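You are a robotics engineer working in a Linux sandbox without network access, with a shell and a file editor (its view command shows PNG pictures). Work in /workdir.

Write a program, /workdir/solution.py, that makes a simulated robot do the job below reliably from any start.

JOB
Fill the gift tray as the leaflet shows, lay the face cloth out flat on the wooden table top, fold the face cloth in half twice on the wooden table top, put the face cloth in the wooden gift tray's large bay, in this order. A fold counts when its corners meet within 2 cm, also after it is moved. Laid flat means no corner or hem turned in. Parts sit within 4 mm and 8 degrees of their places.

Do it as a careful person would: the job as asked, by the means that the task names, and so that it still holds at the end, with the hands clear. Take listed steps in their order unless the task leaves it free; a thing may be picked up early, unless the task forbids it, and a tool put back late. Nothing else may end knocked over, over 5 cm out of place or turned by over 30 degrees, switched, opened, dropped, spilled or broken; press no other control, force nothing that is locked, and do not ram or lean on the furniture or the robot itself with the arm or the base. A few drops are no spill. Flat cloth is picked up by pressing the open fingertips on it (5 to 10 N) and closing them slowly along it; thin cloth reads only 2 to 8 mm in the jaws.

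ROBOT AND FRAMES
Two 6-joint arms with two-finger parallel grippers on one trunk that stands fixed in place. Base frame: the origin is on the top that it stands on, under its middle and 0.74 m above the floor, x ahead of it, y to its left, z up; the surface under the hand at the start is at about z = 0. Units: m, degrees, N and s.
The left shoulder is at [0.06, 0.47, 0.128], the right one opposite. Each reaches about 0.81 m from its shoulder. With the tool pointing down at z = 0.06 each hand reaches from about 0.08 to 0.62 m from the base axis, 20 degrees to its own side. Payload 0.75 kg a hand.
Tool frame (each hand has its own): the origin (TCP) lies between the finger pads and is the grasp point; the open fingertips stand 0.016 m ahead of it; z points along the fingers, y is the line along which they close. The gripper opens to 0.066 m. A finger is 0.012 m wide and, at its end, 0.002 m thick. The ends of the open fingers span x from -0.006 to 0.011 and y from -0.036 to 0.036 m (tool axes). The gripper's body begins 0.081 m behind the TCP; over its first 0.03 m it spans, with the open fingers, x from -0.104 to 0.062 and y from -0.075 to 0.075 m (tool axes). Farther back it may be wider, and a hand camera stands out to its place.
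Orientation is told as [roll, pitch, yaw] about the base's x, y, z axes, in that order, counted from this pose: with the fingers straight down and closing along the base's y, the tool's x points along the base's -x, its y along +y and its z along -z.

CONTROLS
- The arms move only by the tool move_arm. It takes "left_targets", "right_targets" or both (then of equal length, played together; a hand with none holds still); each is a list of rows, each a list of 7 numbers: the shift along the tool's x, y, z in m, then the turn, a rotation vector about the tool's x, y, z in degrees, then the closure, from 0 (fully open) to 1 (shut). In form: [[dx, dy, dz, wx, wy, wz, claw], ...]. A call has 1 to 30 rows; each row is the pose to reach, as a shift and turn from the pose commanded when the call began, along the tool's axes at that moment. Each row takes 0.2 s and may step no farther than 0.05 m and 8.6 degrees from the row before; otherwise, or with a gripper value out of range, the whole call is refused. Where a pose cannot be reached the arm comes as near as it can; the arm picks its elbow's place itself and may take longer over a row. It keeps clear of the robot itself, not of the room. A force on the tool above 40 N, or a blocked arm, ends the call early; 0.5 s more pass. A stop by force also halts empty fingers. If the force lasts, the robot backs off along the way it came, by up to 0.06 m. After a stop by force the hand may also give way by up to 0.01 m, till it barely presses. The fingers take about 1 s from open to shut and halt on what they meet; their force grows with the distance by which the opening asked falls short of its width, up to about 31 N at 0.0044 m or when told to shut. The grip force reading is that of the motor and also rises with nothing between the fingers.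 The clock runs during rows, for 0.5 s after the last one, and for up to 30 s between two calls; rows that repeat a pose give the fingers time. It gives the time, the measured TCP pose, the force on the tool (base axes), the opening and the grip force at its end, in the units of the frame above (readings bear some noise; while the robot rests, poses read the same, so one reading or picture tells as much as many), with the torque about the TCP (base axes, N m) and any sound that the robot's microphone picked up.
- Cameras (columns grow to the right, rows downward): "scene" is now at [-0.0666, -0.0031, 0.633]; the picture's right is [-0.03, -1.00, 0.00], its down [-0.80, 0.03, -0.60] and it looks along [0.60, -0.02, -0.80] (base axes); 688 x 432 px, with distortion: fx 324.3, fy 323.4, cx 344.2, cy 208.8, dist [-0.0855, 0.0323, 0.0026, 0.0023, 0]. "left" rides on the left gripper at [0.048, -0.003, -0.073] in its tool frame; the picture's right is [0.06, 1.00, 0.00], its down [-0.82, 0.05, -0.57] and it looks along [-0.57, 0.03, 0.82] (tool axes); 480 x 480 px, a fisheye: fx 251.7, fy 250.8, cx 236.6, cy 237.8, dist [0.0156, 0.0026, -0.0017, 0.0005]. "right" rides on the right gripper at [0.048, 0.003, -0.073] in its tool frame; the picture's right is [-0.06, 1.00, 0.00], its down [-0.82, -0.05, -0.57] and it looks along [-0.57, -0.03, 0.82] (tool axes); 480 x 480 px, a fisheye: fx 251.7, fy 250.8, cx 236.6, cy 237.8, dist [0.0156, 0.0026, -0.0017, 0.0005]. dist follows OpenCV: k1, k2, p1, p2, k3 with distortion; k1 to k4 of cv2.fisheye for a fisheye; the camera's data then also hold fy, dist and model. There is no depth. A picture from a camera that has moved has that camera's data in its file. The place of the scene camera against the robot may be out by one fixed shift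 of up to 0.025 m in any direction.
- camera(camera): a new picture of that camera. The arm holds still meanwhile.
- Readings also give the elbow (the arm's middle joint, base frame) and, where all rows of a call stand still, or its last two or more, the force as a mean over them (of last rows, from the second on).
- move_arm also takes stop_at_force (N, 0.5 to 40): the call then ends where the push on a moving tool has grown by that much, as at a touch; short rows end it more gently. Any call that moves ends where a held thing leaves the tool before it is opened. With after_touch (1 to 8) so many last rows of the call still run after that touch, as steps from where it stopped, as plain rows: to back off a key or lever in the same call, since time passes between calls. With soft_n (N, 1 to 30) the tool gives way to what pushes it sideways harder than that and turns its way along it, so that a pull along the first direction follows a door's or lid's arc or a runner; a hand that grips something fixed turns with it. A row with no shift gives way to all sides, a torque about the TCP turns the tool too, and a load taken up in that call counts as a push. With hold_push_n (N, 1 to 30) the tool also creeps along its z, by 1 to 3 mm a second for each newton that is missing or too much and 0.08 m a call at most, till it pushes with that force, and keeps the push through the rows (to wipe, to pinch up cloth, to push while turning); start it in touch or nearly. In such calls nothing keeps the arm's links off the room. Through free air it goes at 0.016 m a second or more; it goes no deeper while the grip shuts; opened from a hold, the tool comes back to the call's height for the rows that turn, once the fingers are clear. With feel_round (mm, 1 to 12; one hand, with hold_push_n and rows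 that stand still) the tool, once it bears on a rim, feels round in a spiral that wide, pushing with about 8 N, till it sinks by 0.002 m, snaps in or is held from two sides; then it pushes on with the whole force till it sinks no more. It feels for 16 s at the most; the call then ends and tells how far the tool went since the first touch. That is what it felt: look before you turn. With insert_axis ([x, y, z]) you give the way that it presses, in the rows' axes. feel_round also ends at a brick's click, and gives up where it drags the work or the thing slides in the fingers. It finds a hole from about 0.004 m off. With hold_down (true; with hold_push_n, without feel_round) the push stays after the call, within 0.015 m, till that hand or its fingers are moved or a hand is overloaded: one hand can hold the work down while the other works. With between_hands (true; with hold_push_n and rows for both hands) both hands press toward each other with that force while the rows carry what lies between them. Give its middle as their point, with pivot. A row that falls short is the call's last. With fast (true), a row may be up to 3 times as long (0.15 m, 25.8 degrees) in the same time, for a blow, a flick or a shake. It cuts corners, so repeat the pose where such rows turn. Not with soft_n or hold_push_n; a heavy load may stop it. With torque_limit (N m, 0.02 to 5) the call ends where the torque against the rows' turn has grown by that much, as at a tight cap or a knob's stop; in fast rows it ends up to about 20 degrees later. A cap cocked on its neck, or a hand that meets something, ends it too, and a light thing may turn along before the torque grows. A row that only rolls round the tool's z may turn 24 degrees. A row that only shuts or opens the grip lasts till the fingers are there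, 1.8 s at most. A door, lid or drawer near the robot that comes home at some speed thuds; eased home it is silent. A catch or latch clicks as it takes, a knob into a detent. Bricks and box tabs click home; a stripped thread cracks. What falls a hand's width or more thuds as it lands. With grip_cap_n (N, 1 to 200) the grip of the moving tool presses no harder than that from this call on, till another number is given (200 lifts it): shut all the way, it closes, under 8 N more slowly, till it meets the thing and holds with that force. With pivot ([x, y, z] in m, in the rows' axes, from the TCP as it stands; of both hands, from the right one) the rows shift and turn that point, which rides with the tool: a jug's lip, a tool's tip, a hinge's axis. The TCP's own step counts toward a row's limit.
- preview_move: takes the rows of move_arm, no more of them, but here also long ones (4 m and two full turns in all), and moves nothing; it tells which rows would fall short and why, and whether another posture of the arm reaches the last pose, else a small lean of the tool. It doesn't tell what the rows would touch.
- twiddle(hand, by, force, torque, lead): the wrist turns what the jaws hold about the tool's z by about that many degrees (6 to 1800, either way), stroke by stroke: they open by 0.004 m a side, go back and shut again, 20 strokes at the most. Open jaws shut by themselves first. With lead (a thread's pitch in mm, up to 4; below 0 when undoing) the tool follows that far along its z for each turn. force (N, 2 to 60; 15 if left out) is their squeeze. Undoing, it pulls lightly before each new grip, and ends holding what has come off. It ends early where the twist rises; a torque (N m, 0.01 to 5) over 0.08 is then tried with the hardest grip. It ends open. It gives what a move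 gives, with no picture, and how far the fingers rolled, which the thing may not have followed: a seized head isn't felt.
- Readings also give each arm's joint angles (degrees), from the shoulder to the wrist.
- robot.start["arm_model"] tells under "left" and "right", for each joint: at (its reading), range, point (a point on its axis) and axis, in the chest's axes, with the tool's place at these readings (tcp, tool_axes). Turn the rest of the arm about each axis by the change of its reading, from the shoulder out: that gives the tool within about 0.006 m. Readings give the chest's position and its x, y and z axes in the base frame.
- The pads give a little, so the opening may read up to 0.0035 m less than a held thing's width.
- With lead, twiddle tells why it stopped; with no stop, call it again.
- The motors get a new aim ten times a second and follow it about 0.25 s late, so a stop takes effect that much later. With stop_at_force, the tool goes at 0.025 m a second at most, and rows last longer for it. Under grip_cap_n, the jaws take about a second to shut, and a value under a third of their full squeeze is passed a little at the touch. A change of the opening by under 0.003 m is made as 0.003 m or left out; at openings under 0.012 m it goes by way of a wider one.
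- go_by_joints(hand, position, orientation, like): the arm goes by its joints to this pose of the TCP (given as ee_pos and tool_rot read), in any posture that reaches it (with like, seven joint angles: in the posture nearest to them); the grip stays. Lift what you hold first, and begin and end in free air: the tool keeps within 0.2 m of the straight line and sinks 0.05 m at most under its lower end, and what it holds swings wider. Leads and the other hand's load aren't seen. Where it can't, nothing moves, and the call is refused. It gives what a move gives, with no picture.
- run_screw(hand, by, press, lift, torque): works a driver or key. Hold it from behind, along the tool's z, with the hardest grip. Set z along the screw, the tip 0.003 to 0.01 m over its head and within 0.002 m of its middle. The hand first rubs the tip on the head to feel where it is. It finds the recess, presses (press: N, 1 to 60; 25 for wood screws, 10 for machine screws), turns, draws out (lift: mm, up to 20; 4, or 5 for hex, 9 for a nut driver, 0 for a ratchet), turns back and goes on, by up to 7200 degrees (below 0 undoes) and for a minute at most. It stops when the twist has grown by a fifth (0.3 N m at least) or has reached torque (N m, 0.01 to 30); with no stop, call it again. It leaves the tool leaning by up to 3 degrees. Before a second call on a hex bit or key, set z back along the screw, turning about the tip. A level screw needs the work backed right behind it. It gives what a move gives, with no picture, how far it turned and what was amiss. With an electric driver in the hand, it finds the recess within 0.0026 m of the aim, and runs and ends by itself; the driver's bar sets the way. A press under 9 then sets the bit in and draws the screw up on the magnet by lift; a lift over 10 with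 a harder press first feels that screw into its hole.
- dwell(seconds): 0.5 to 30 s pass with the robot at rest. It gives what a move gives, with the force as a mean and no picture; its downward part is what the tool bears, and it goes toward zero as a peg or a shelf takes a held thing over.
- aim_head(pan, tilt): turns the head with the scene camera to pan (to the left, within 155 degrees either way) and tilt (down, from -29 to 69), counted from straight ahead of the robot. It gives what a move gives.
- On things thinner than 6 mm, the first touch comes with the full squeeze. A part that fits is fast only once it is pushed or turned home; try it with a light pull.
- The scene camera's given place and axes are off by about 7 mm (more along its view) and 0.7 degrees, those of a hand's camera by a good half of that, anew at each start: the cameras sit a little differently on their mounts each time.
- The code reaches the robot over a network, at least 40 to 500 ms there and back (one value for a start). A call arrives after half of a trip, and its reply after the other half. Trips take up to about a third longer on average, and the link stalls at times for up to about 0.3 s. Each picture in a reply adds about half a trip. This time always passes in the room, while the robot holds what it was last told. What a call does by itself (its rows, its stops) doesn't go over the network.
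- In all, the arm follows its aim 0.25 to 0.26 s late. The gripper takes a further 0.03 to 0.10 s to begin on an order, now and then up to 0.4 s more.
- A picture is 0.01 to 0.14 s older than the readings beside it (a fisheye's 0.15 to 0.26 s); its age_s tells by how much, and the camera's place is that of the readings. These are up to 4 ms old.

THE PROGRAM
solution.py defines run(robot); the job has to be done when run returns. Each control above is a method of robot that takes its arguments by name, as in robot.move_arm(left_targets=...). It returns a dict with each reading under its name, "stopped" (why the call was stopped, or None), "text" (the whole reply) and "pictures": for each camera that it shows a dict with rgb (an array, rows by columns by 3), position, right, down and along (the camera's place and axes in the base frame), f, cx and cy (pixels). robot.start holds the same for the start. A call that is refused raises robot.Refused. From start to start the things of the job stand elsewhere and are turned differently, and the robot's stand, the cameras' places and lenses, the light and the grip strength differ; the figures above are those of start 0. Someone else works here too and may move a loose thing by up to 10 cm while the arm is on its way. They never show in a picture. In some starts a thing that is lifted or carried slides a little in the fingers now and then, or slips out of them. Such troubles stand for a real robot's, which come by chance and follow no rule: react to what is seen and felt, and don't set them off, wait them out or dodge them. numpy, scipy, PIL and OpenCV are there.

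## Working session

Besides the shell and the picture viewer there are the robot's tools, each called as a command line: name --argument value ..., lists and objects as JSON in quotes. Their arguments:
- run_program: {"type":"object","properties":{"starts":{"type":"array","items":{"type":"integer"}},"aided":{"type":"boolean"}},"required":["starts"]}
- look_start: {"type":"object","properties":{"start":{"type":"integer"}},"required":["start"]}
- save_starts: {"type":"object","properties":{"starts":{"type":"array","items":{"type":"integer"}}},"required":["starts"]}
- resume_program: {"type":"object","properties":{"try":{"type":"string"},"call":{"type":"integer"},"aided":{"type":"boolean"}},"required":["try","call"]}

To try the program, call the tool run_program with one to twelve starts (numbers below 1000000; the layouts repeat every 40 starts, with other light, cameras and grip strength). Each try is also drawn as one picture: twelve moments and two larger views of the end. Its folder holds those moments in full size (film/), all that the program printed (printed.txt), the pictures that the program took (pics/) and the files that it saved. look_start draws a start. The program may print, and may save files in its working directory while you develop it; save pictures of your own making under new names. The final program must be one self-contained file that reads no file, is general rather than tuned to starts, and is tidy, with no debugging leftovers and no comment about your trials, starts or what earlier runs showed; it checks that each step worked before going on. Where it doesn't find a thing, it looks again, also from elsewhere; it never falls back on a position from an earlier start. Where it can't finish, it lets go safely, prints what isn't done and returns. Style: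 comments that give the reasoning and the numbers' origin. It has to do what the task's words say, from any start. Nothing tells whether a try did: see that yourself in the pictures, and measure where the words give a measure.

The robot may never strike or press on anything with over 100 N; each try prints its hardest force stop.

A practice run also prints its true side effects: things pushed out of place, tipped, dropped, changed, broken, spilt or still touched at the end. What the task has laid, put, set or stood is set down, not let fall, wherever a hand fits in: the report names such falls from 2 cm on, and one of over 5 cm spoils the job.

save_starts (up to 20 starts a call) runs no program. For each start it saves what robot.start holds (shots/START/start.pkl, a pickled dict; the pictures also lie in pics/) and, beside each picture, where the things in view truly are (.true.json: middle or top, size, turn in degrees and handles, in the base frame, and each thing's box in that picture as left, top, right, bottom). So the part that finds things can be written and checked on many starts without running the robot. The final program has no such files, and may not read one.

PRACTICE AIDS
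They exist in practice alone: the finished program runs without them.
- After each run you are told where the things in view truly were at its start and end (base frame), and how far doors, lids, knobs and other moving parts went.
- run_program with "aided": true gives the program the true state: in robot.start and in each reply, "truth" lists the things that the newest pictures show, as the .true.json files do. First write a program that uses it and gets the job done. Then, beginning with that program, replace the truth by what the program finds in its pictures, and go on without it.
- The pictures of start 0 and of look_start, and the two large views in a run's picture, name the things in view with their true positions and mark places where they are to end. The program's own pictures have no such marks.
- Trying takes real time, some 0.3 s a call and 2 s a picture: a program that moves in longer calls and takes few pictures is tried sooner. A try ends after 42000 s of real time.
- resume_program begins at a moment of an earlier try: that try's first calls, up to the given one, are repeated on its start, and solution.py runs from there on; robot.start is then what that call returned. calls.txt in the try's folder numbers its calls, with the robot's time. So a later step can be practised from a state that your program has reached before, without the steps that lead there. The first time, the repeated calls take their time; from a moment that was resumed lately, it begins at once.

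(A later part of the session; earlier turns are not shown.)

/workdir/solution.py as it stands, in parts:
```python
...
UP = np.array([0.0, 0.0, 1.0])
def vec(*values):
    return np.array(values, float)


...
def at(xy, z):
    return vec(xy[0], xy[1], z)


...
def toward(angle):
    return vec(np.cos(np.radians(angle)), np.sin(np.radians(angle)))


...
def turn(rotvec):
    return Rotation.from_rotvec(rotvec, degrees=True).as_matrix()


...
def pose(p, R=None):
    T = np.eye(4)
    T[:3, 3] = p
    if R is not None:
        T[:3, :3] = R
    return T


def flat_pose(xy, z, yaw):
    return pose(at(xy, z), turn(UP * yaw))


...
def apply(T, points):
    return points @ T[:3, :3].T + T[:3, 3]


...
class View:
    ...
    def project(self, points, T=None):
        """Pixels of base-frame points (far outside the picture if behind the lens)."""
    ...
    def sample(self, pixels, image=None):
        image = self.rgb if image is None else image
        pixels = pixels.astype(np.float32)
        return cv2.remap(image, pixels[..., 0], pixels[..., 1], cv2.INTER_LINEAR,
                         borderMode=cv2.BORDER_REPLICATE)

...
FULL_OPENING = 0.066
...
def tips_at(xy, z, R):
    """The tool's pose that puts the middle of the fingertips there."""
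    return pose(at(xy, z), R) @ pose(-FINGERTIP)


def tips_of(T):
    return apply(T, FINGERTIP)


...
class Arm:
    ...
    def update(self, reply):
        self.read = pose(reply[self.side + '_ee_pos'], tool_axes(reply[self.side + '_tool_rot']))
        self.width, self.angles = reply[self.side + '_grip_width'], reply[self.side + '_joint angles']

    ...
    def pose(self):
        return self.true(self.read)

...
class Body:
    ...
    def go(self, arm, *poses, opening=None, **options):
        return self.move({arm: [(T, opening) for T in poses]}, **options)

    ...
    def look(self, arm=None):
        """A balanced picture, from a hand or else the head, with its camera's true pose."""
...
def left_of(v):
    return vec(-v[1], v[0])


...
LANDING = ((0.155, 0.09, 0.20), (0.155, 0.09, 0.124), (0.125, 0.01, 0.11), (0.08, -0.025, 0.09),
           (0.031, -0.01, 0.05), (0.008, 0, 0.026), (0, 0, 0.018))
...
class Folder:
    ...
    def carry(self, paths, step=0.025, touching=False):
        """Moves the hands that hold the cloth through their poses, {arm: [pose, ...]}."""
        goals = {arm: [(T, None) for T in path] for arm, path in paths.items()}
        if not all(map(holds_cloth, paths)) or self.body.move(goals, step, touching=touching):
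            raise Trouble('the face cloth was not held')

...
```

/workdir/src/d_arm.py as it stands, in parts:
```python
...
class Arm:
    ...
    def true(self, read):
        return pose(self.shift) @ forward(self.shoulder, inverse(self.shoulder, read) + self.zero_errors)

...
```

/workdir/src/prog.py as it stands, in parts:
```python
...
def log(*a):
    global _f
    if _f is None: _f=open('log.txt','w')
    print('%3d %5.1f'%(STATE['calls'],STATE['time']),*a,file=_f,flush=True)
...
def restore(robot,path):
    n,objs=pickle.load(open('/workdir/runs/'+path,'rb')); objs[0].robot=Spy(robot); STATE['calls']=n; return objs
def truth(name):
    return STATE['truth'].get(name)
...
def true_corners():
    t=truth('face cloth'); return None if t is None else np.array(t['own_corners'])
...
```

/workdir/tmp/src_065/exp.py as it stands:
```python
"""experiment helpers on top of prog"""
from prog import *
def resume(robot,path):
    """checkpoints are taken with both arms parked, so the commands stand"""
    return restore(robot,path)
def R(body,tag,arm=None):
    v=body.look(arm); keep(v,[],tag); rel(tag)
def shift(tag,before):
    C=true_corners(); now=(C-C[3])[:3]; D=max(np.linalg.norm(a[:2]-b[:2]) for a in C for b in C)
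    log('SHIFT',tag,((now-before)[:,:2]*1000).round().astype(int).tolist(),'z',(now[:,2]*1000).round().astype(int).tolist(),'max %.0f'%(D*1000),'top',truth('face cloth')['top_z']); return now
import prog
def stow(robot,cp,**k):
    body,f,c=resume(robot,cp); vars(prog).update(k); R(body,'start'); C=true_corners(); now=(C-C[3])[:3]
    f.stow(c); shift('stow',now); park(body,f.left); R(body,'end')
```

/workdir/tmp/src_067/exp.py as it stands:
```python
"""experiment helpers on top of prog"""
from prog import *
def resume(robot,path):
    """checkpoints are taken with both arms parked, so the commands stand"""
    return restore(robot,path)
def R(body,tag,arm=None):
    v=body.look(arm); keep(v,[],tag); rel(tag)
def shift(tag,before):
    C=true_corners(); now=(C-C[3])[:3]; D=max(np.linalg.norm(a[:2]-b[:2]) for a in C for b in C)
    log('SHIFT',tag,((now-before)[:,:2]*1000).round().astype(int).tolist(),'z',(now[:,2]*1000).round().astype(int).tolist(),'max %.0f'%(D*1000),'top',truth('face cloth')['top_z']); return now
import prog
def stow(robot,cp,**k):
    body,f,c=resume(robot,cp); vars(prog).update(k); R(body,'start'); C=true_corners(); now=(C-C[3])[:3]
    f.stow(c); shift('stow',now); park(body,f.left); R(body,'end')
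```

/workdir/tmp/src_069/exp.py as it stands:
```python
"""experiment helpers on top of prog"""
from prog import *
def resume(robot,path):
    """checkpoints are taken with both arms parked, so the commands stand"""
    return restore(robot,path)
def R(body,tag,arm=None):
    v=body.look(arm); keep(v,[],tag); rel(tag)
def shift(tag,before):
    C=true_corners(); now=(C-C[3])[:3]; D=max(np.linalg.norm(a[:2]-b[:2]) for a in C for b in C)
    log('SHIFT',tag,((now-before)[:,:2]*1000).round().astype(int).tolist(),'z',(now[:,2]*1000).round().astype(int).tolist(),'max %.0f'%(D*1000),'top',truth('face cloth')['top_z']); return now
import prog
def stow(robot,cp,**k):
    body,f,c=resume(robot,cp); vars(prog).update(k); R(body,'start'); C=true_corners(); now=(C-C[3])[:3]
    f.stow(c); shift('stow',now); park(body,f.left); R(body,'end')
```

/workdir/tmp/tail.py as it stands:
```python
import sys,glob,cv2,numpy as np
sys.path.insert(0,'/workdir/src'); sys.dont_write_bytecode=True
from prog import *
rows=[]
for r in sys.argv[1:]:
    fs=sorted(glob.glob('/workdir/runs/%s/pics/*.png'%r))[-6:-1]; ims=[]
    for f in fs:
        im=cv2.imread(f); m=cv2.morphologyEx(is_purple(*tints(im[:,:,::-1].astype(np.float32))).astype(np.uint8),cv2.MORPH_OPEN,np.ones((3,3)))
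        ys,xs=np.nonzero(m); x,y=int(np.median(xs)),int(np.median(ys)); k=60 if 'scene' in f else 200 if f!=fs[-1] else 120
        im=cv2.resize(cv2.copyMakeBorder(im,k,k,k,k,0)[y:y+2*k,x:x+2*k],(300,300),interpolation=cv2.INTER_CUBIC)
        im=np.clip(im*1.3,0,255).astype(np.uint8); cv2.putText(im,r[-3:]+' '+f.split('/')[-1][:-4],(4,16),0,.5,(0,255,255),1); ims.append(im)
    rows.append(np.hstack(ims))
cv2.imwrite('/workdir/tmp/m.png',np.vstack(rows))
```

View /workdir/tmp/m.png

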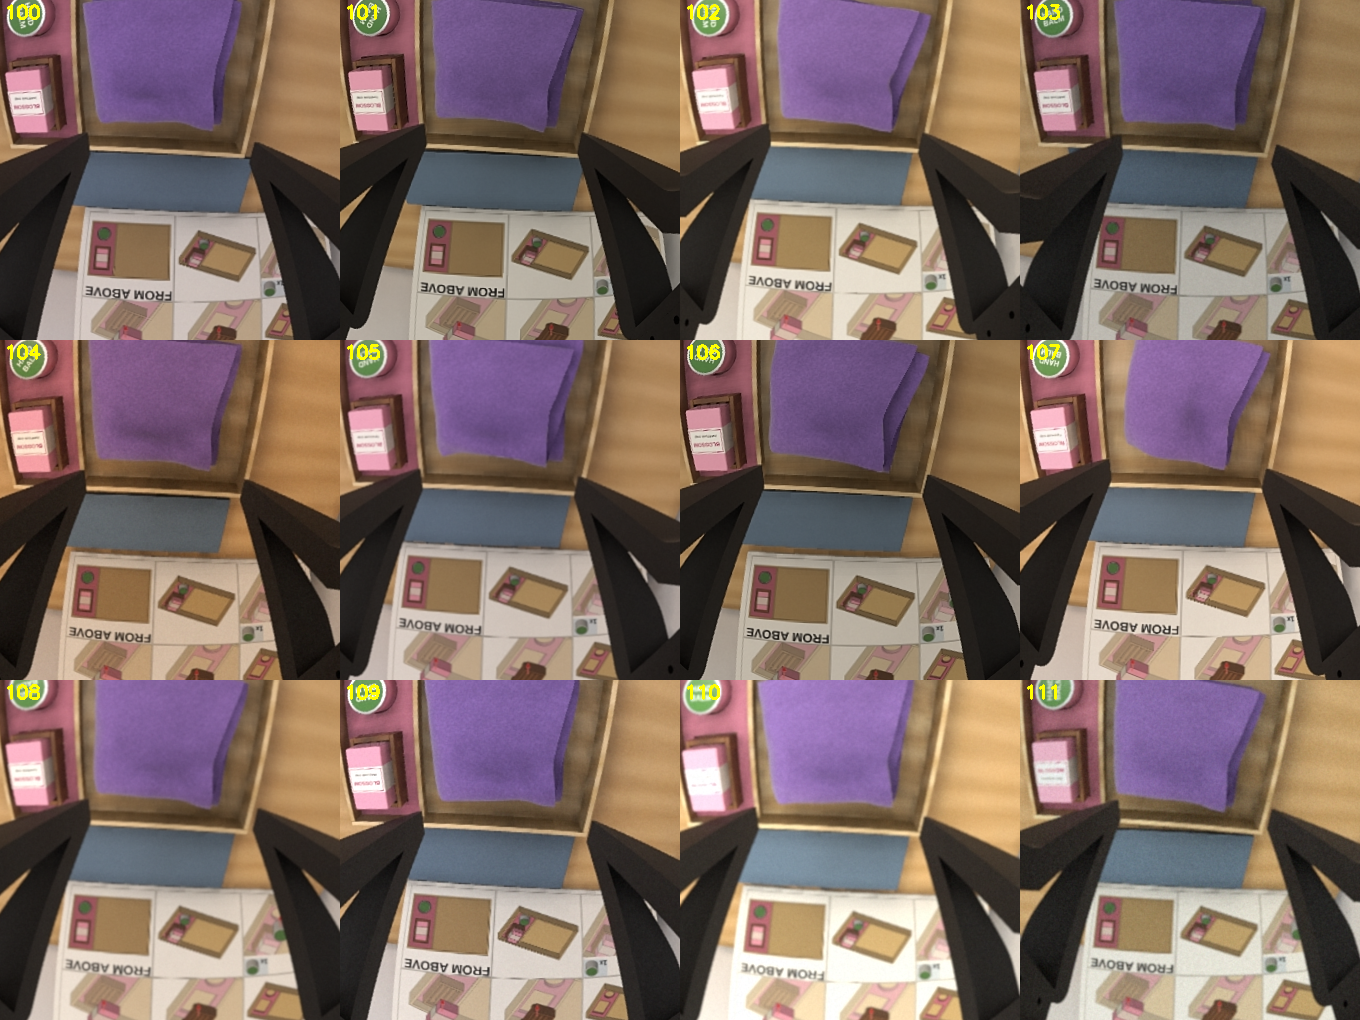

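```bash
cd /workdir; sed -i 's/ys,xs=np.nonzero(m); x,y/m[200,200]=1; ys,xs=np.nonzero(m); x,y/' tmp/tail.py; python3 tmp/tail.py 093_start107 093_start101 093_start108
```

```text
(no output)
```

View /workdir/tmp/m.png

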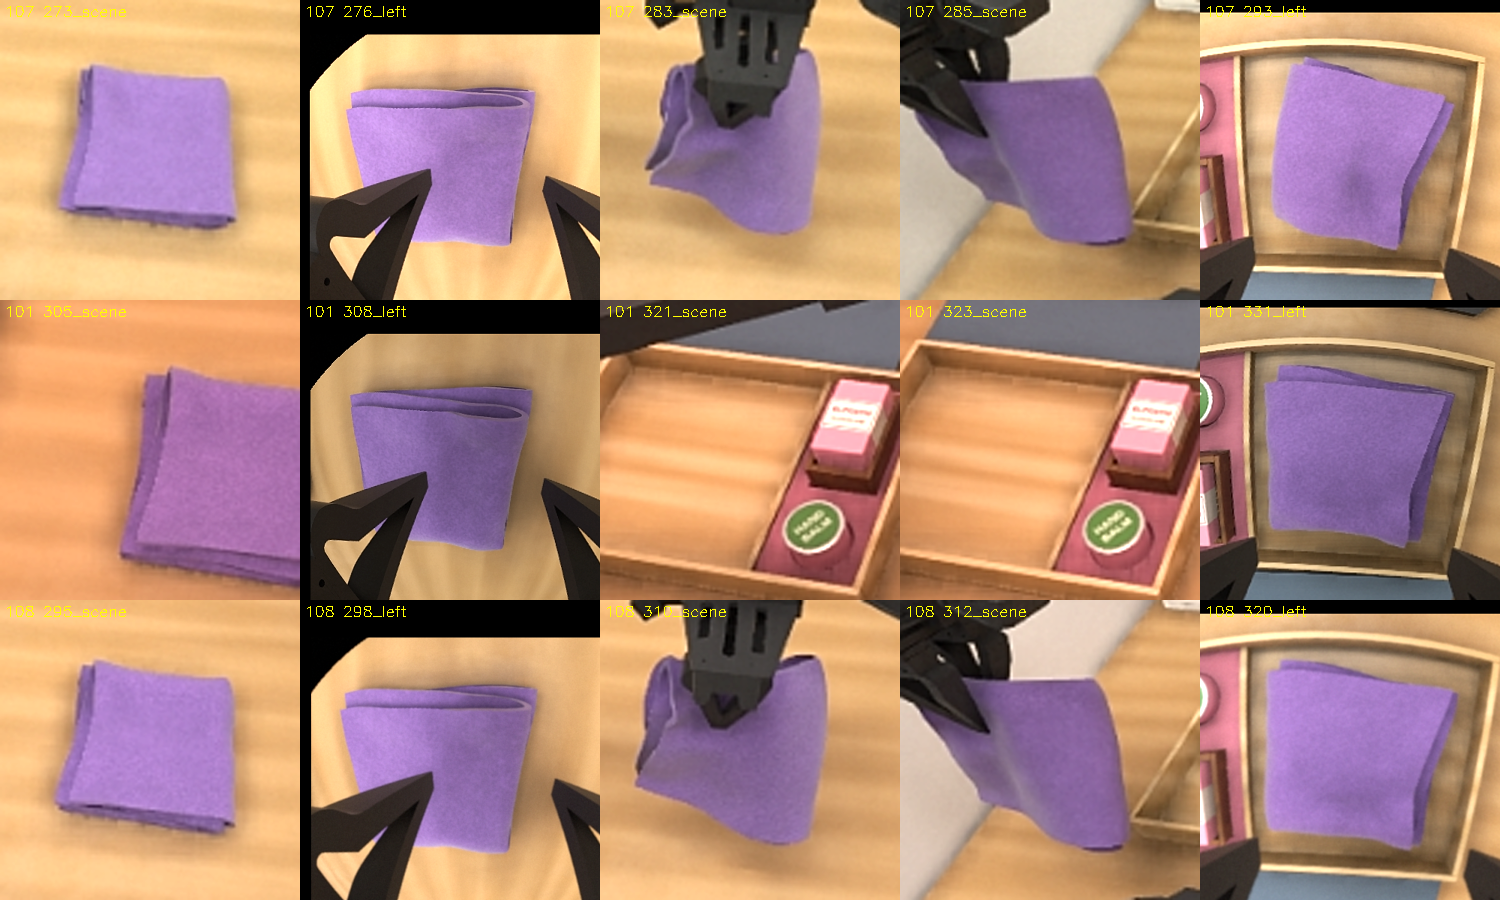

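```bash
cd /workdir; tail -32 runs/093_start101/calls.txt | tr '\n' ';'; cat src/exp.py; cat tmp/main_q.py; ls runs/091_start69/*.pkl; grep -n "REL\|bay" runs/091_start69/log.txt | tail -8; grep -h "REL hang" runs/091_start*/log.txt runs/087_start*/log.txt
```

```text
269 353.1 s camera;270 357.1 s move_arm;271 358.3 s dwell;272 358.4 s camera;273 360.1 s move_arm;274 360.9 s move_arm;275 361.8 s move_arm;276 362.6 s move_arm;277 363.5 s move_arm;278 364.8 s move_arm;279 366.4 s move_arm;280 369.7 s move_arm;281 371.3 s move_arm;282 372.7 s go_by_joints;283 375.4 s move_arm;284 375.5 s camera;285 380.7 s move_arm;286 380.8 s camera;287 381.9 s move_arm;288 385.6 s move_arm;289 388.1 s move_arm;290 389.9 s move_arm;291 391.6 s move_arm;292 395.7 s move_arm;293 396.8 s dwell;294 397.0 s camera;295 398.8 s move_arm;296 399.9 s dwell;297 400.1 s camera;298 401.7 s dwell;299 403.7 s move_arm;300 404.6 s go_by_joints;import prog
from prog import *
def stow(robot,cp,trace=False,**g):
    body,f,corners=restore(robot,cp+'/cp_step2.pkl'); prog.__dict__.update(g)
    for a in body.arms: a.unsure=False
    carry=f.carry
    def traced(paths,step=0.025,touching=False):
        for P in ([[T] for T in paths[f.left]] if trace and step<0.02 else [paths[f.left]]):
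            carry({f.left:P},step,touching); body.look(); C=true_corners(); T=f.left.pose; t=tips_of(T)-frame_off(f.filler); M=turn(UP*heading(T[:2,1]))
            log('TR tips',mm(t),'c0..3',((C-t)@M*1000).round().astype(int).tolist())
    f.carry=traced
    body.look(); C0=true_corners(); f.stow(corners); body.look(); rel('end'); C=true_corners(); sg=np.sign(f.left.pose[0,1])
    log('TR shift',(((C-C[3])*sg-(C0-C0[3]))[:3,:2]*1000).round().astype(int).tolist(),'middle',mm(np.array(truth('face cloth')['centre'])[:2]+frame_off(f.filler)[:2]-f.bay()[0]))
def sweep(robot,cp,**g):
    body,f,corners=restore(robot,cp+'/cp_step2.pkl'); prog.__dict__.update(g); f.sweeps=0
    for a in body.arms: a.unsure=False; a.update(robot.start); body.rejoin(a,REST[a.side])
    for _ in range(3):
        o=f.overview(4); rel('end'); c=o.rectangle(.15,.15,.025)
        if not o.is_rolled(c): break
        f.sweep(c)
def run(robot):
    import importlib, exp
    L=open('/workdir/tmp/queue.txt').read().strip().split('\n'); open('/workdir/tmp/queue.txt','w').write('\n'.join(L[1:])+'\n')
    log('EXP',L[0])
    try: eval(L[0],vars(exp),{'robot':robot})
    except (Trouble,robot.Refused) as t: log('GAVE UP',t)
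runs/091_start69/cp_cal.pkl
runs/091_start69/cp_filled.pkl
runs/091_start69/cp_step0.pkl
runs/091_start69/cp_step1.pkl
runs/091_start69/cp_step2.pkl
runs/091_start69/cp_stowed.pkl
runs/091_start69/rec.pkl
246:226 331.9 REL step0 [[-1, -297, 0], [295, -301, 0], [297, -1, 0]] [150.0 92.0 3.0] max 421 top 0.009 1.0
296:253 371.8 REL step1 [[3, -298, 0], [4, -284, 12], [3, 9, 18]] [161.0 89.0 3.0] max 307 top 0.023 0.51
323:275 406.7 REL step2 [[5, 8, 21], [6, 12, 11], [-1, 9, 8]] [169.0 66.0 3.0] max 13 top 0.039 0.26
342:291 436.5 REL hang [[-43, 25, 36], [-30, 24, 28], [-6, 14, 11]] [221.0 636.0 89.0] max 50 top 0.254 0.13
345:293 442.8   bay [320.1 485.9] tips [358.0 498.1 20.1] w 0.0132
350:298 451.7   see bay area 0.0190 c3[111.1 -155.1] c1[141.7 -41.3] c2[-0.8 1.8] c3[-26.0 -118.1] | true [[260, 570, 30], [269, 576, 19], [262, 573, 15], [256, 565, 9]] 0.24
351:298 451.7 REL stowed [[4, 5, 21], [13, 11, 10], [6, 8, 6]] [256.0 565.0 9.0] max 17 top 0.046 0.24
363:305 460.0 REL end [[4, 5, 21], [13, 11, 10], [6, 8, 6]] [256.0 565.0 9.0] max 17 top 0.046 0.24
227 321.3 REL hang [[-39, 10, 27], [-34, 18, 13], [-9, 13, 8]] [217.0 651.0 95.0] max 40 top 0.249 0.12
226 297.4 REL hang [[-46, 14, 26], [-30, 17, 12], [-13, 12, 9]] [225.0 636.0 98.0] max 48 top 0.254 0.13
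274 378.7 REL hang [[-42, 10, 28], [-39, 22, 19], [-8, 15, 9]] [222.0 608.0 94.0] max 45 top 0.254 0.13
251 417.7 REL hang [[-46, 10, 26], [-36, 13, 15], [-14, 14, 10]] [225.0 642.0 100.0] max 47 top 0.256 0.13
299 384.4 REL hang [[-50, 6, 25], [-35, 18, 24], [-10, 11, 11]] [218.0 591.0 96.0] max 50 top 0.26 0.13
261 369.6 REL hang [[-45, 6, 33], [-42, 18, 19], [-8, 11, 8]] [224.0 645.0 96.0] max 46 top 0.253 0.13
291 436.5 REL hang [[-43, 25, 36], [-30, 24, 28], [-6, 14, 11]] [221.0 636.0 89.0] max 50 top 0.254 0.13
372 663.9 REL hang [[-44, 18, 31], [-30, 14, 11], [-16, 10, 6]] [236.0 506.0 97.0] max 48 top 0.251 0.12
255 404.9 REL hang [[-41, 6, 33], [-34, 12, 22], [-17, 9, 10]] [226.0 642.0 94.0] max 41 top 0.25 0.12
280 512.1 REL hang [[-44, 9, 31], [-36, 20, 18], [-13, 14, 7]] [214.0 474.0 97.0] max 45 top 0.251 0.12
250 342.8 REL hang [[-44, 12, 30], [-30, 16, 17], [-16, 11, 7]] [221.0 639.0 94.0] max 46 top 0.252 0.12
243 338.0 REL hang [[-52, 11, 25], [-37, 17, 15], [-12, 10, 9]] [216.0 641.0 98.0] max 53 top 0.246 0.13
305 447.4 REL hang [[-53, 17, 28], [-34, 14, 9], [-22, 17, 2]] [238.0 530.0 97.0] max 56 top 0.248 0.12
235 341.0 REL hang [[-61, 21, 34], [-55, 30, 29], [-37, 31, 18]] [231.0 626.0 89.0] max 65 top 0.251 0.12
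243 327.9 REL hang [[-45, 11, 17], [-34, 20, 12], [-16, 10, 9]] [224.0 642.0 100.0] max 46 top 0.253 0.12
240 348.8 REL hang [[-45, 15, 23], [-37, 32, 12], [-16, 16, -1]] [231.0 635.0 99.0] max 49 top 0.253 0.12
275 353.9 REL hang [[-47, 11, 27], [-34, 16, 14], [-11, 11, 7]] [227.0 637.0 96.0] max 48 top 0.252 0.12
268 363.1 REL hang [[-47, 27, 25], [-28, 26, 11], [-13, 21, 3]] [224.0 634.0 93.0] max 54 top 0.25 0.13
276 439.4 REL hang [[-49, 10, 43], [-47, 26, 33], [-20, 18, 12]] [227.0 597.0 98.0] max 54 top 0.262 0.12
236 363.9 REL hang [[-43, 0, 26], [-37, 15, 20], [-11, 9, 8]] [220.0 653.0 99.0] max 43 top 0.254 0.13
265 400.4 REL hang [[-45, 28, 28], [-27, 32, 17], [-19, 30, 13]] [222.0 621.0 91.0] max 53 top 0.251 0.13
261 392.5 REL hang [[-53, 18, 25], [-35, 21, 11], [-21, 18, 4]] [217.0 611.0 96.0] max 56 top 0.251 0.12
261 441.1 REL hang [[-33, 2, 12], [-25, 10, -1], [-17, 7, -4]] [209.0 644.0 105.0] max 33 top 0.247 0.12
```

```bash
cd /workdir; cat >> src/exp.py <<'EOF'
def land(robot,way=None,sub=2,R_end=None):
    """from hanging at LANDING[0] in any run"""
    body,f,_=restore(robot,'091_start69/cp_step2.pkl'); arm=body.left
    for a in body.arms:
        a.zero_errors=np.zeros(6); a.shift=np.zeros(3); a.sag=np.zeros(6); a.update(robot.start); a.command=a.read; a.aim=a.pose; a.unsure=False
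    arm.claw=1.0; ims=[]
    def see():
        v=body.look(); t=truth('wooden gift tray'); T=flat_pose(t['centre'],0,t['yaw'])@flat_pose((-0.144,-0.099),0,90); C=apply(np.linalg.inv(T),true_corners())
        log('TR tips',(apply(np.linalg.inv(T),tips_of(arm.pose))*1000).round().astype(int).tolist(),'c0..3',(C*1000).round().astype(int).tolist(),truth('face cloth').get('foot_top_z'),truth('face cloth').get('lies_open'))
        u=v.project(apply(T,vec(.07,-.06,.06)),v.told); ims.append(np.clip(v.sample(u+np.stack(np.meshgrid(*[np.linspace(-85,85,340)]*2),-1))*1.2,0,255).astype(np.uint8)[:,:,::-1])
    see(); onward=toward(truth('wooden gift tray')['yaw']+90); t0=tips_of(arm.aim); R=arm.aim[:3,:3]; b0,l0,z0=0.155,0.09,0.20
    W=np.array(way or LANDING); P=lambda w:tips_at(t0[:2]-(w[0]-b0)*onward+(w[1]-l0)*left_of(onward),t0[2]+w[2]-z0,(turn(w[3:]) if len(w)>3 else np.eye(3))@R)
    for a,b in zip(W,W[1:]):
        n=sub if np.linalg.norm((b-a)[:2])>0.03 else 1
        for k in range(1,n+1): f.carry({arm:[P(a+(b-a)*k/n)]},0.016,True); see()
    body.go(arm,pose(at(0.008*onward,0.002))@arm.aim,opening=FULL_OPENING,rows=6,touching=True); body.go(arm,pose(UP*0.06)@arm.aim,step=0.012); see()
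    while len(ims)%4: ims.append(np.zeros_like(ims[0]))
    cv2.imwrite('/workdir/tmp/m.png',np.vstack([np.hstack(ims[i:i+4]) for i in range(0,len(ims),4)])); cv2.imwrite('land.png',cv2.imread('/workdir/tmp/m.png'))
EOF
printf 'land(robot)\nland(robot)\n' > tmp/queue.txt; python3 build.py dev tmp/main_q.py
```

```text
(no output)
```

resume_program --try "093_start101" --call 287 --aided true

```text
start 101: the program ran to its end; ended at 399 s after 22 calls; force stops 0; side effects: none; picture: runs/094_start101/film.png
truly, at the start (base frame, m): wooden gift tray middle [0.312, 0.37, 0.018], turned -91.0 degrees; slatted soap dish middle [0.486, 0.485, 0.024], turned -90.0 degrees; blossom bath soap middle [0.486, 0.395, 0.021], turned -90.0 degrees; hand balm tin middle [0.473, 0.274, 0.025], turned -45.0 degrees; face cloth middle [0.463, -0.382, 0.007], its own corners [[0.467, -0.433, 0.008], [0.652, -0.47, 0.024], [0.374, -0.383, 0.008], [0.3, -0.264, 0.003]], 62% lying open; wooden table top top [0.346, 0.07, 0.0], turned -90.0 degrees; wooden gift tray's large bay top [0.313, 0.417, 0.006], turned -91.0 degrees; gift board middle [0.486, 0.4, 0.004], turned -90.0 degrees; bath gift leaflet middle [0.636, 0.5, 0.133], turned -90.0 degrees
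truly, at the end (base frame, m): wooden gift tray middle [0.311, 0.37, 0.018], turned -92.0 degrees; slatted soap dish middle [0.345, 0.269, 0.022], turned -92.0 degrees; blossom bath soap middle [0.346, 0.267, 0.045], turned -92.0 degrees; hand balm tin middle [0.252, 0.272, 0.023], turned -36.0 degrees; face cloth middle [0.302, 0.409, 0.02], its own corners [[0.241, 0.481, 0.032], [0.238, 0.49, 0.024], [0.236, 0.493, 0.016], [0.247, 0.449, 0.008]], 26% lying open; wooden table top top [0.346, 0.07, 0.0], turned -90.0 degrees; wooden gift tray's large bay top [0.312, 0.417, 0.006], turned -92.0 degrees; gift board middle [0.486, 0.4, 0.004], turned -90.0 degrees; bath gift leaflet middle [0.636, 0.5, 0.133], turned -90.0 degrees; microwave door middle [0.346, -0.854, 0.311], turned to 0.0 degrees (shut 0.0, open 100.0)
truly, parts that move: microwave door turns from 0 (shut) to 100 (open) degrees: 0 at the start, 0 to 0 on the way, 0 at the end
```

```bash
cd /workdir; grep "TR\|EXP" $(ls -d runs/09* | tail -1)/log.txt
```

```text
  0   0.0 EXP land(robot)
276 381.9 TR tips [-19, 0, 201] c0..3 [[-51, 65, 129], [-27, 66, 111], [-12, 63, 103], [9, 19, 85]] None 0.13
278 383.9 TR tips [-18, 0, 124] c0..3 [[-67, 50, 63], [-55, 60, 46], [-54, 61, 39], [26, 16, 37]] None 0.14
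280 385.4 TR tips [-4, -40, 115] c0..3 [[-35, 26, 45], [-25, 30, 28], [-16, 31, 22], [33, -26, 28]] None 0.13
282 386.9 TR tips [11, -79, 108] c0..3 [[-25, -9, 41], [-23, -2, 33], [-20, -1, 27], [21, -58, 15]] None 0.15
284 388.2 TR tips [32, -97, 98] c0..3 [[-11, -22, 50], [-11, -14, 45], [-12, -13, 39], [19, -80, 9]] None 0.18
286 389.5 TR tips [54, -114, 88] c0..3 [[22, -37, 38], [23, -32, 26], [20, -31, 19], [22, -84, 9]] None 0.19
288 391.0 TR tips [78, -106, 68] c0..3 [[22, -37, 22], [23, -30, 15], [21, -30, 9], [24, -79, 8]] None 0.2
290 392.5 TR tips [103, -97, 48] c0..3 [[23, -40, 31], [25, -29, 20], [24, -28, 13], [33, -73, 8]] None 0.22
292 394.0 TR tips [126, -90, 25] c0..3 [[39, -33, 33], [40, -23, 22], [38, -21, 15], [47, -66, 8]] None 0.23
294 395.1 TR tips [134, -91, 18] c0..3 [[49, -30, 33], [46, -21, 24], [44, -19, 16], [51, -64, 8]] None 0.23
297 399.1 TR tips [143, -89, 77] c0..3 [[25, -36, 32], [22, -27, 24], [20, -24, 16], [32, -67, 8]] None 0.26
```

View /workdir/tmp/m.png

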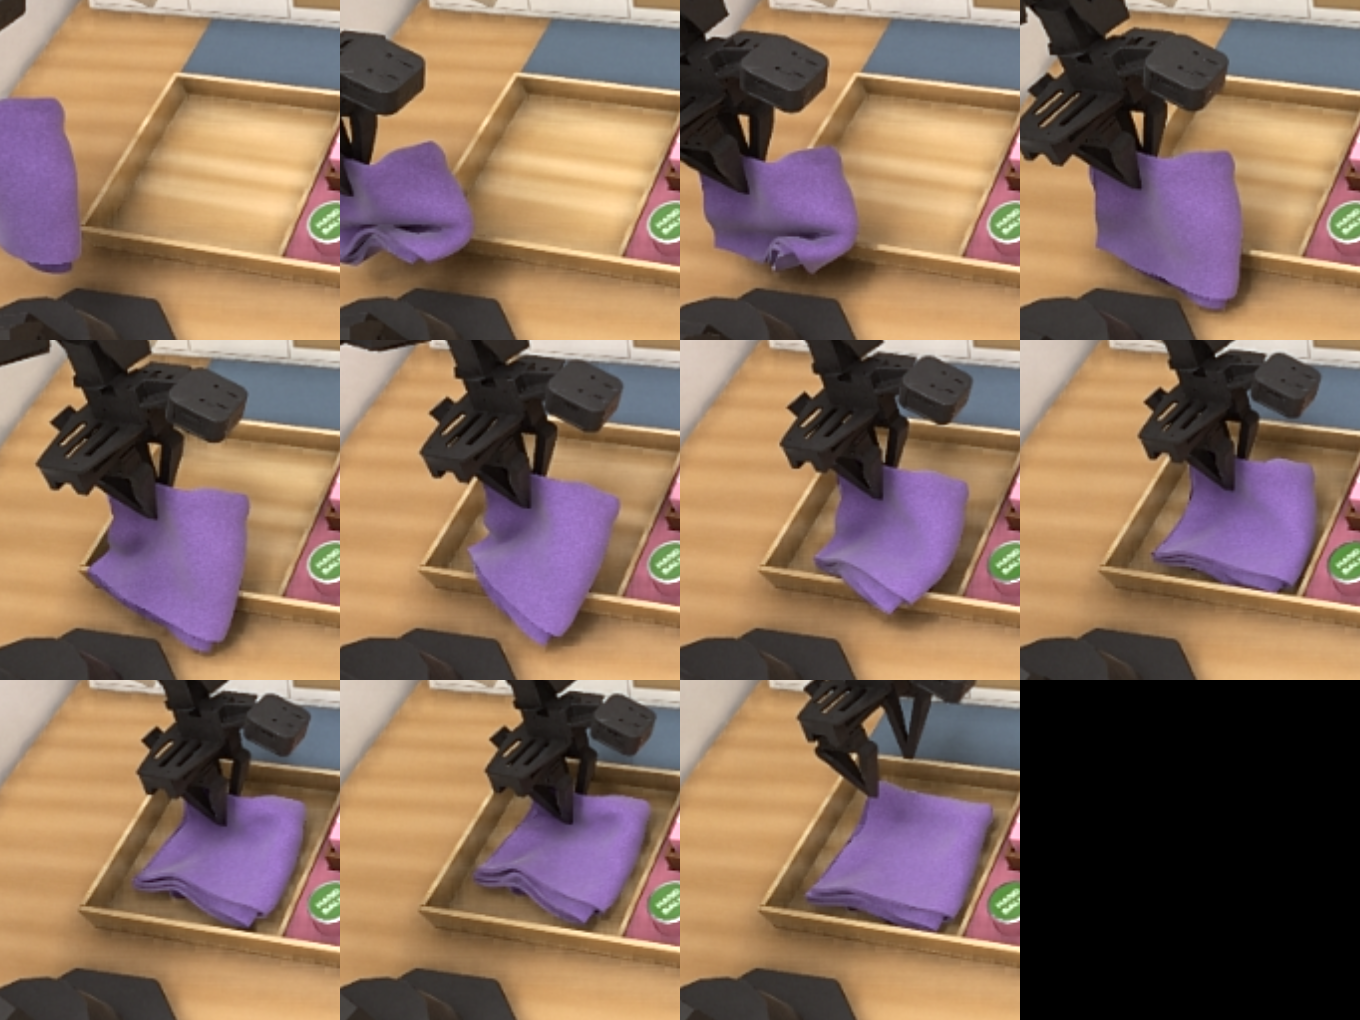

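```bash
cd /workdir; cat >> src/exp.py <<'EOF'
W1=((0.155,0.09,0.20),(0.145,0.155,0.20),(0.145,0.155,0.12),(0.14,0.07,0.112))+LANDING[2:]
EOF
printf 'land(robot,W1,1)\nland(robot)\n' > tmp/queue.txt
```

```text
(no output)
```

resume_program --try "093_start101" --call 287 --aided true

```text
start 101: the program ran to its end; ended at 400 s after 20 calls; force stops 0; side effects: none; picture: runs/095_start101/film.png
truly, at the start (base frame, m): wooden gift tray middle [0.312, 0.37, 0.018], turned -91.0 degrees; slatted soap dish middle [0.486, 0.485, 0.024], turned -90.0 degrees; blossom bath soap middle [0.486, 0.395, 0.021], turned -90.0 degrees; hand balm tin middle [0.473, 0.274, 0.025], turned -45.0 degrees; face cloth middle [0.463, -0.382, 0.007], its own corners [[0.467, -0.433, 0.008], [0.652, -0.47, 0.024], [0.374, -0.383, 0.008], [0.3, -0.264, 0.003]], 62% lying open; wooden table top top [0.346, 0.07, 0.0], turned -90.0 degrees; wooden gift tray's large bay top [0.313, 0.417, 0.006], turned -91.0 degrees; gift board middle [0.486, 0.4, 0.004], turned -90.0 degrees; bath gift leaflet middle [0.636, 0.5, 0.133], turned -90.0 degrees
truly, at the end (base frame, m): wooden gift tray middle [0.311, 0.37, 0.018], turned -92.0 degrees; slatted soap dish middle [0.345, 0.269, 0.022], turned -92.0 degrees; blossom bath soap middle [0.346, 0.267, 0.045], turned -92.0 degrees; hand balm tin middle [0.252, 0.272, 0.023], turned -36.0 degrees; face cloth middle [0.303, 0.41, 0.019], its own corners [[0.242, 0.482, 0.031], [0.24, 0.491, 0.024], [0.237, 0.492, 0.016], [0.235, 0.48, 0.009]], 26% lying open; wooden table top top [0.346, 0.07, 0.0], turned -90.0 degrees; wooden gift tray's large bay top [0.312, 0.417, 0.006], turned -92.0 degrees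; gift board middle [0.486, 0.4, 0.004], turned -90.0 degrees; bath gift leaflet middle [0.636, 0.5, 0.133], turned -90.0 degrees; microwave door middle [0.346, -0.854, 0.311], turned to 0.0 degrees (shut 0.0, open 100.0)
truly, parts that move: microwave door turns from 0 (shut) to 100 (open) degrees: 0 at the start, 0 to 0 on the way, 0 at the end
```

```bash
cd /workdir; grep "TR\|EXP" $(ls -d runs/09* | tail -1)/log.txt
```

```text
  0   0.0 EXP land(robot,W1,1)
276 381.9 TR tips [-19, 0, 201] c0..3 [[-51, 65, 129], [-27, 66, 111], [-12, 63, 103], [9, 19, 85]] None 0.13
278 383.9 TR tips [-8, 65, 198] c0..3 [[-42, 130, 127], [-17, 131, 109], [-2, 128, 101], [19, 84, 83]] None 0.13
280 385.7 TR tips [-7, 65, 120] c0..3 [[-46, 131, 51], [-16, 131, 31], [0, 128, 23], [18, 84, 4]] None 0.13
282 387.9 TR tips [-2, -18, 112] c0..3 [[-13, 53, 45], [9, 54, 32], [14, 51, 20], [21, 26, 6]] None 0.12
284 389.6 TR tips [10, -79, 108] c0..3 [[-24, -5, 52], [-12, 3, 52], [-13, 4, 45], [-11, -4, 38]] None 0.14
286 391.2 TR tips [54, -115, 88] c0..3 [[23, -37, 34], [30, -35, 18], [27, -36, 10], [18, -45, 9]] None 0.18
288 393.1 TR tips [102, -99, 48] c0..3 [[21, -40, 31], [28, -29, 23], [26, -28, 16], [22, -41, 9]] None 0.21
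290 394.6 TR tips [126, -89, 25] c0..3 [[39, -31, 33], [39, -23, 23], [37, -23, 16], [34, -34, 9]] None 0.23
292 395.7 TR tips [134, -90, 18] c0..3 [[52, -28, 34], [46, -21, 24], [44, -20, 16], [41, -32, 9]] None 0.24
295 399.5 TR tips [142, -88, 76] c0..3 [[26, -34, 31], [24, -26, 24], [21, -25, 16], [19, -37, 9]] None 0.26
```

View /workdir/tmp/m.png

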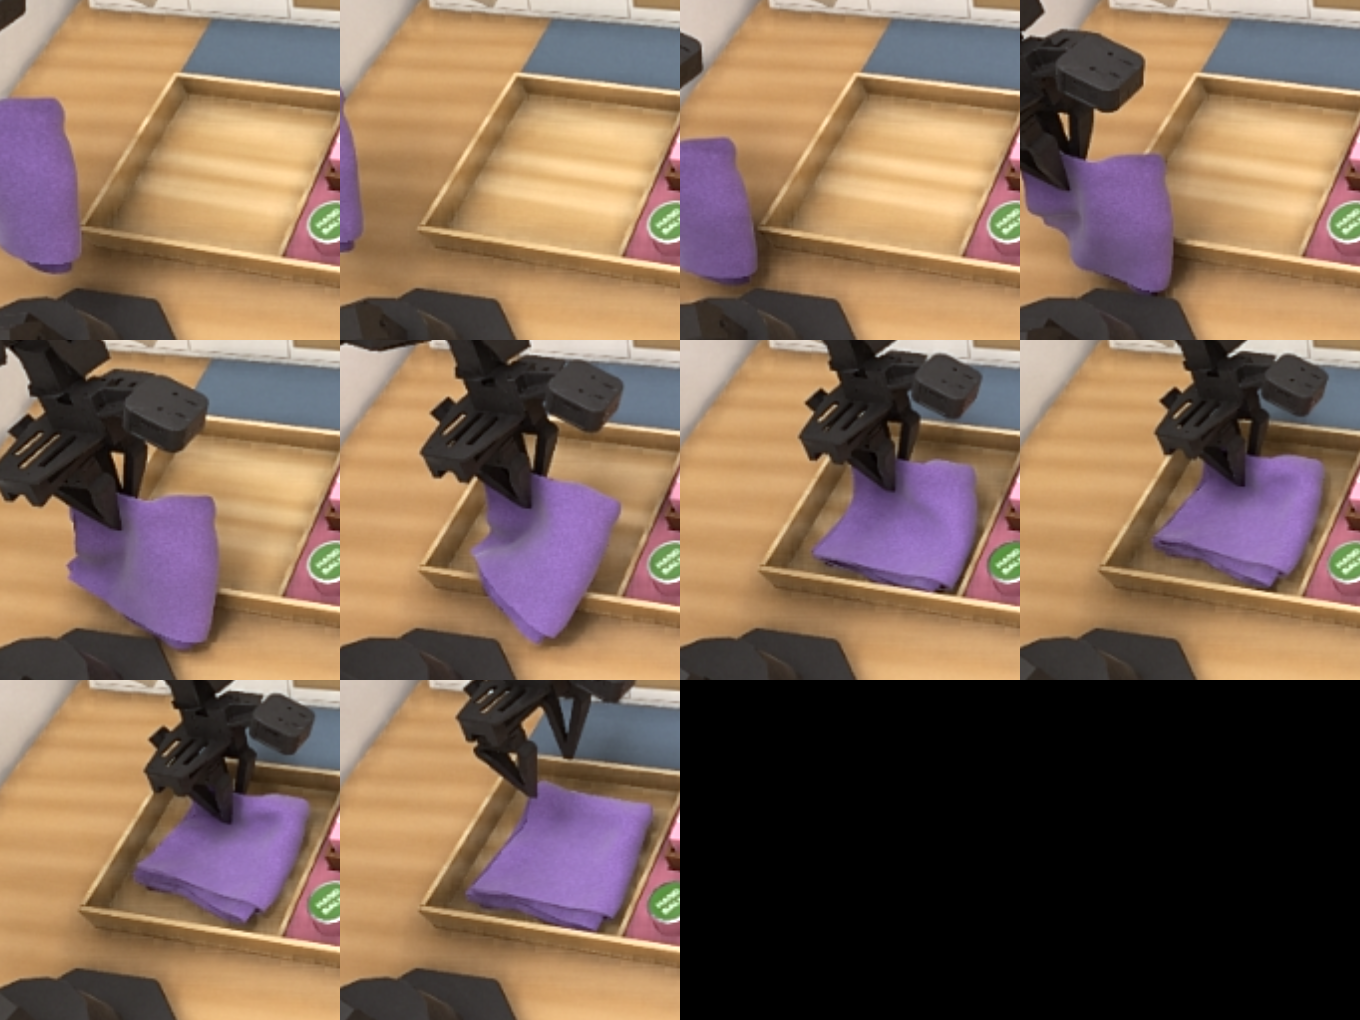

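```bash
cd /workdir; printf 'land(robot,W1,1)\nland(robot)\n' > tmp/queue.txt; grep -h "^ *[0-9]* *[0-9.]* wall" runs/091*/log.txt runs/087*/log.txt | awk '{print $4}' | uniq | tr '\n' ' '; python3 - <<'EOF'
import json,glob
for k in range(40):
    d=json.load(open(glob.glob('/workdir/shots/%d/pics/*scene.true.json'%k)[0]))
    L=d if isinstance(d,list) else d.get('things',d)
    t={x['name']:x for x in L}; tb=t['wooden table top']; tr=t['wooden gift tray']
    if k==0: print(tb)
    c=tb.get('top') or tb.get('centre'); print(k,round(c[1]-tr['centre'][1],3),tr['centre'][0],end=' | ')
EOF
```

```text
0.791 0.792 0.791 0.786 0.791 0.737 0.786 0.788 0.690 0.785 0.790 0.788 0.790 0.691 0.787 0.786 0.788 0.786 0.734 0.787 0.789 0.787 {'name': 'wooden table top', 'top': [0.346, 0.12, 0.0], 'size': [1.32, 0.78], 'yaw': -90.0}
0 -0.335 0.31 | 1 -0.32 0.316 | 2 -0.32 0.316 | 3 -0.32 0.316 | 4 -0.32 0.316 | 5 -0.32 0.316 | 6 -0.32 0.316 | 7 -0.337 0.313 | 8 -0.32 0.316 | 9 -0.32 0.316 | 10 -0.32 0.316 | 11 -0.303 0.309 | 12 -0.32 0.316 | 13 -0.334 0.31 | 14 -0.32 0.316 | 15 -0.326 0.309 | 16 -0.32 0.316 | 17 -0.336 0.311 | 18 -0.321 0.31 | 19 -0.315 0.311 | 20 -0.289 0.312 | 21 -0.3 0.312 | 22 -0.32 0.316 | 23 -0.32 0.316 | 24 -0.324 0.31 | 25 -0.32 0.316 | 26 -0.32 0.316 | 27 -0.32 0.316 | 28 -0.32 0.316 | 29 -0.32 0.316 | 30 -0.32 0.316 | 31 -0.318 0.31 | 32 -0.32 0.316 | 33 -0.32 0.316 | 34 -0.32 0.316 | 35 -0.254 0.311 | 36 -0.32 0.316 | 37 -0.318 0.308 | 38 -0.32 0.316 | 39 -0.32 0.316 | 
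```

resume_program --try "093_start107" --call 250 --aided true

```text
start 107: the program ran to its end; ended at 381 s after 20 calls; force stops 0; side effects: none; picture: runs/096_start107/film.png
truly, at the start (base frame, m): wooden gift tray middle [0.316, 0.44, 0.018], turned -90.0 degrees; slatted soap dish middle [0.486, 0.535, 0.024], turned -90.0 degrees; blossom bath soap middle [0.475, 0.454, 0.021], turned -163.0 degrees; hand balm tin middle [0.363, 0.171, 0.017], turned -132.0 degrees; face cloth middle [0.496, -0.347, 0.007], its own corners [[0.489, -0.398, 0.008], [0.663, -0.473, 0.024], [0.409, -0.33, 0.008], [0.361, -0.198, 0.003]], 62% lying open; wooden table top top [0.346, 0.12, 0.0], turned -90.0 degrees; wooden gift tray's large bay top [0.316, 0.487, 0.006], turned -90.0 degrees; gift board middle [0.486, 0.45, 0.004], turned -90.0 degrees; bath gift leaflet middle [0.636, 0.556, 0.133], turned -90.0 degrees
truly, at the end (base frame, m): wooden gift tray middle [0.316, 0.44, 0.018], turned -90.0 degrees; slatted soap dish middle [0.351, 0.34, 0.022], turned -90.0 degrees; blossom bath soap middle [0.351, 0.339, 0.045], turned -90.0 degrees; hand balm tin middle [0.261, 0.34, 0.023], turned -109.0 degrees; face cloth middle [0.307, 0.491, 0.022], its own corners [[0.247, 0.563, 0.029], [0.255, 0.574, 0.021], [0.253, 0.568, 0.015], [0.25, 0.564, 0.009]], 23% lying open; wooden table top top [0.346, 0.12, 0.0], turned -90.0 degrees; wooden gift tray's large bay top [0.316, 0.487, 0.006], turned -90.0 degrees; gift board middle [0.486, 0.45, 0.004], turned -90.0 degrees; bath gift leaflet middle [0.636, 0.556, 0.133], turned -90.0 degrees; microwave door middle [0.346, -0.804, 0.311], turned to 0.0 degrees (shut 0.0, open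 100.0); microwave turntable middle [0.512, -0.812, 0.219], turned to 0.0 degrees (shut 0.0, open 90.0); top left sink unit drawer middle [0.375, -0.891, 0.047], slid to 0.0 (shut 0.0, open 0.475)
truly, parts that move: microwave door turns from 0 (shut) to 100 (open) degrees: 0 at the start, 0 to 0 on the way, 0 at the end; microwave turntable turns from 0 (shut) to 90 (open) degrees: 0 at the start, 0 to 0 on the way, 0 at the end; top left sink unit drawer slides from 0 (shut) to 475 (open) mm: 0 at the start, 0 to 0 on the way, 0 at the end
```

```bash
cd /workdir; grep "TR\|EXP" $(ls -d runs/09* | tail -1)/log.txt
```

```text
  0   0.0 EXP land(robot,W1,1)
276 363.3 TR tips [-19, 13, 203] c0..3 [[-36, 63, 120], [-21, 69, 111], [-6, 64, 106], [14, 49, 97]] None 0.12
278 365.2 TR tips [-8, 76, 199] c0..3 [[-24, 127, 115], [-11, 133, 106], [6, 127, 101], [27, 113, 92]] None 0.12
280 367.1 TR tips [-9, 76, 120] c0..3 [[-23, 125, 36], [-11, 130, 27], [3, 125, 22], [22, 110, 12]] None 0.12
282 369.2 TR tips [-5, -9, 114] c0..3 [[-26, 40, 32], [-8, 45, 24], [-5, 41, 18], [7, 29, 7]] None 0.12
284 370.9 TR tips [9, -68, 111] c0..3 [[-5, -1, 56], [7, 5, 50], [5, 2, 45], [3, 2, 39]] None 0.12
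286 372.9 TR tips [53, -105, 90] c0..3 [[13, -36, 50], [22, -31, 34], [18, -34, 31], [12, -36, 25]] None 0.15
288 374.8 TR tips [101, -90, 50] c0..3 [[22, -37, 29], [30, -25, 21], [28, -31, 15], [25, -35, 9]] None 0.18
290 376.3 TR tips [124, -80, 26] c0..3 [[30, -34, 29], [37, -21, 21], [36, -28, 15], [33, -32, 9]] None 0.19
292 377.4 TR tips [131, -80, 19] c0..3 [[34, -35, 31], [39, -22, 21], [39, -28, 15], [36, -33, 9]] None 0.19
295 381.1 TR tips [141, -80, 78] c0..3 [[30, -21, 29], [38, -10, 21], [36, -16, 15], [33, -20, 9]] None 0.23
```

View /workdir/tmp/m.png

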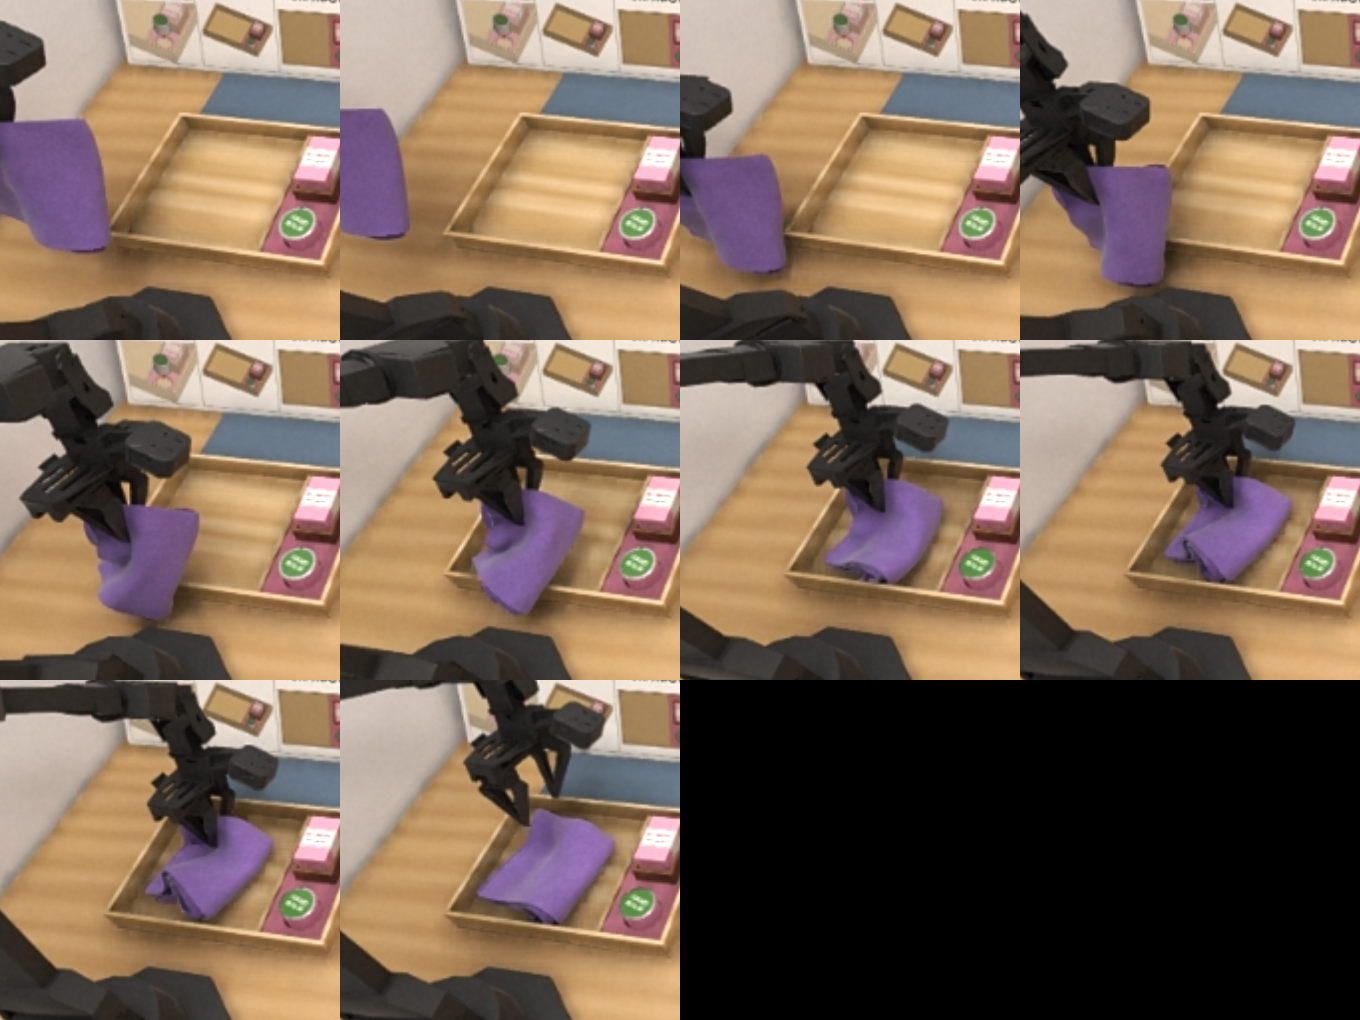

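```bash
cd /workdir; cat >> src/exp.py <<'EOF'
def Y(*w): return [(0.155,0.09,0.20,0,0,0)]+[(b,l,z,0,0,y) for b,l,z,y in w]
TAIL=((0.031,-0.01,0.05,0),(0.008,0,0.026,0),(0,0,0.018,0))
W2=Y((0.155,0.14,0.20,-25),(0.155,0.14,0.122,-25),(0.15,0.04,0.118,-25),(0.125,0.0,0.11,-18),(0.08,-0.025,0.09,0),*TAIL)
EOF
printf 'land(robot,W2,1)\nland(robot,W2,1)\n' > tmp/queue.txt
```

```text
(no output)
```

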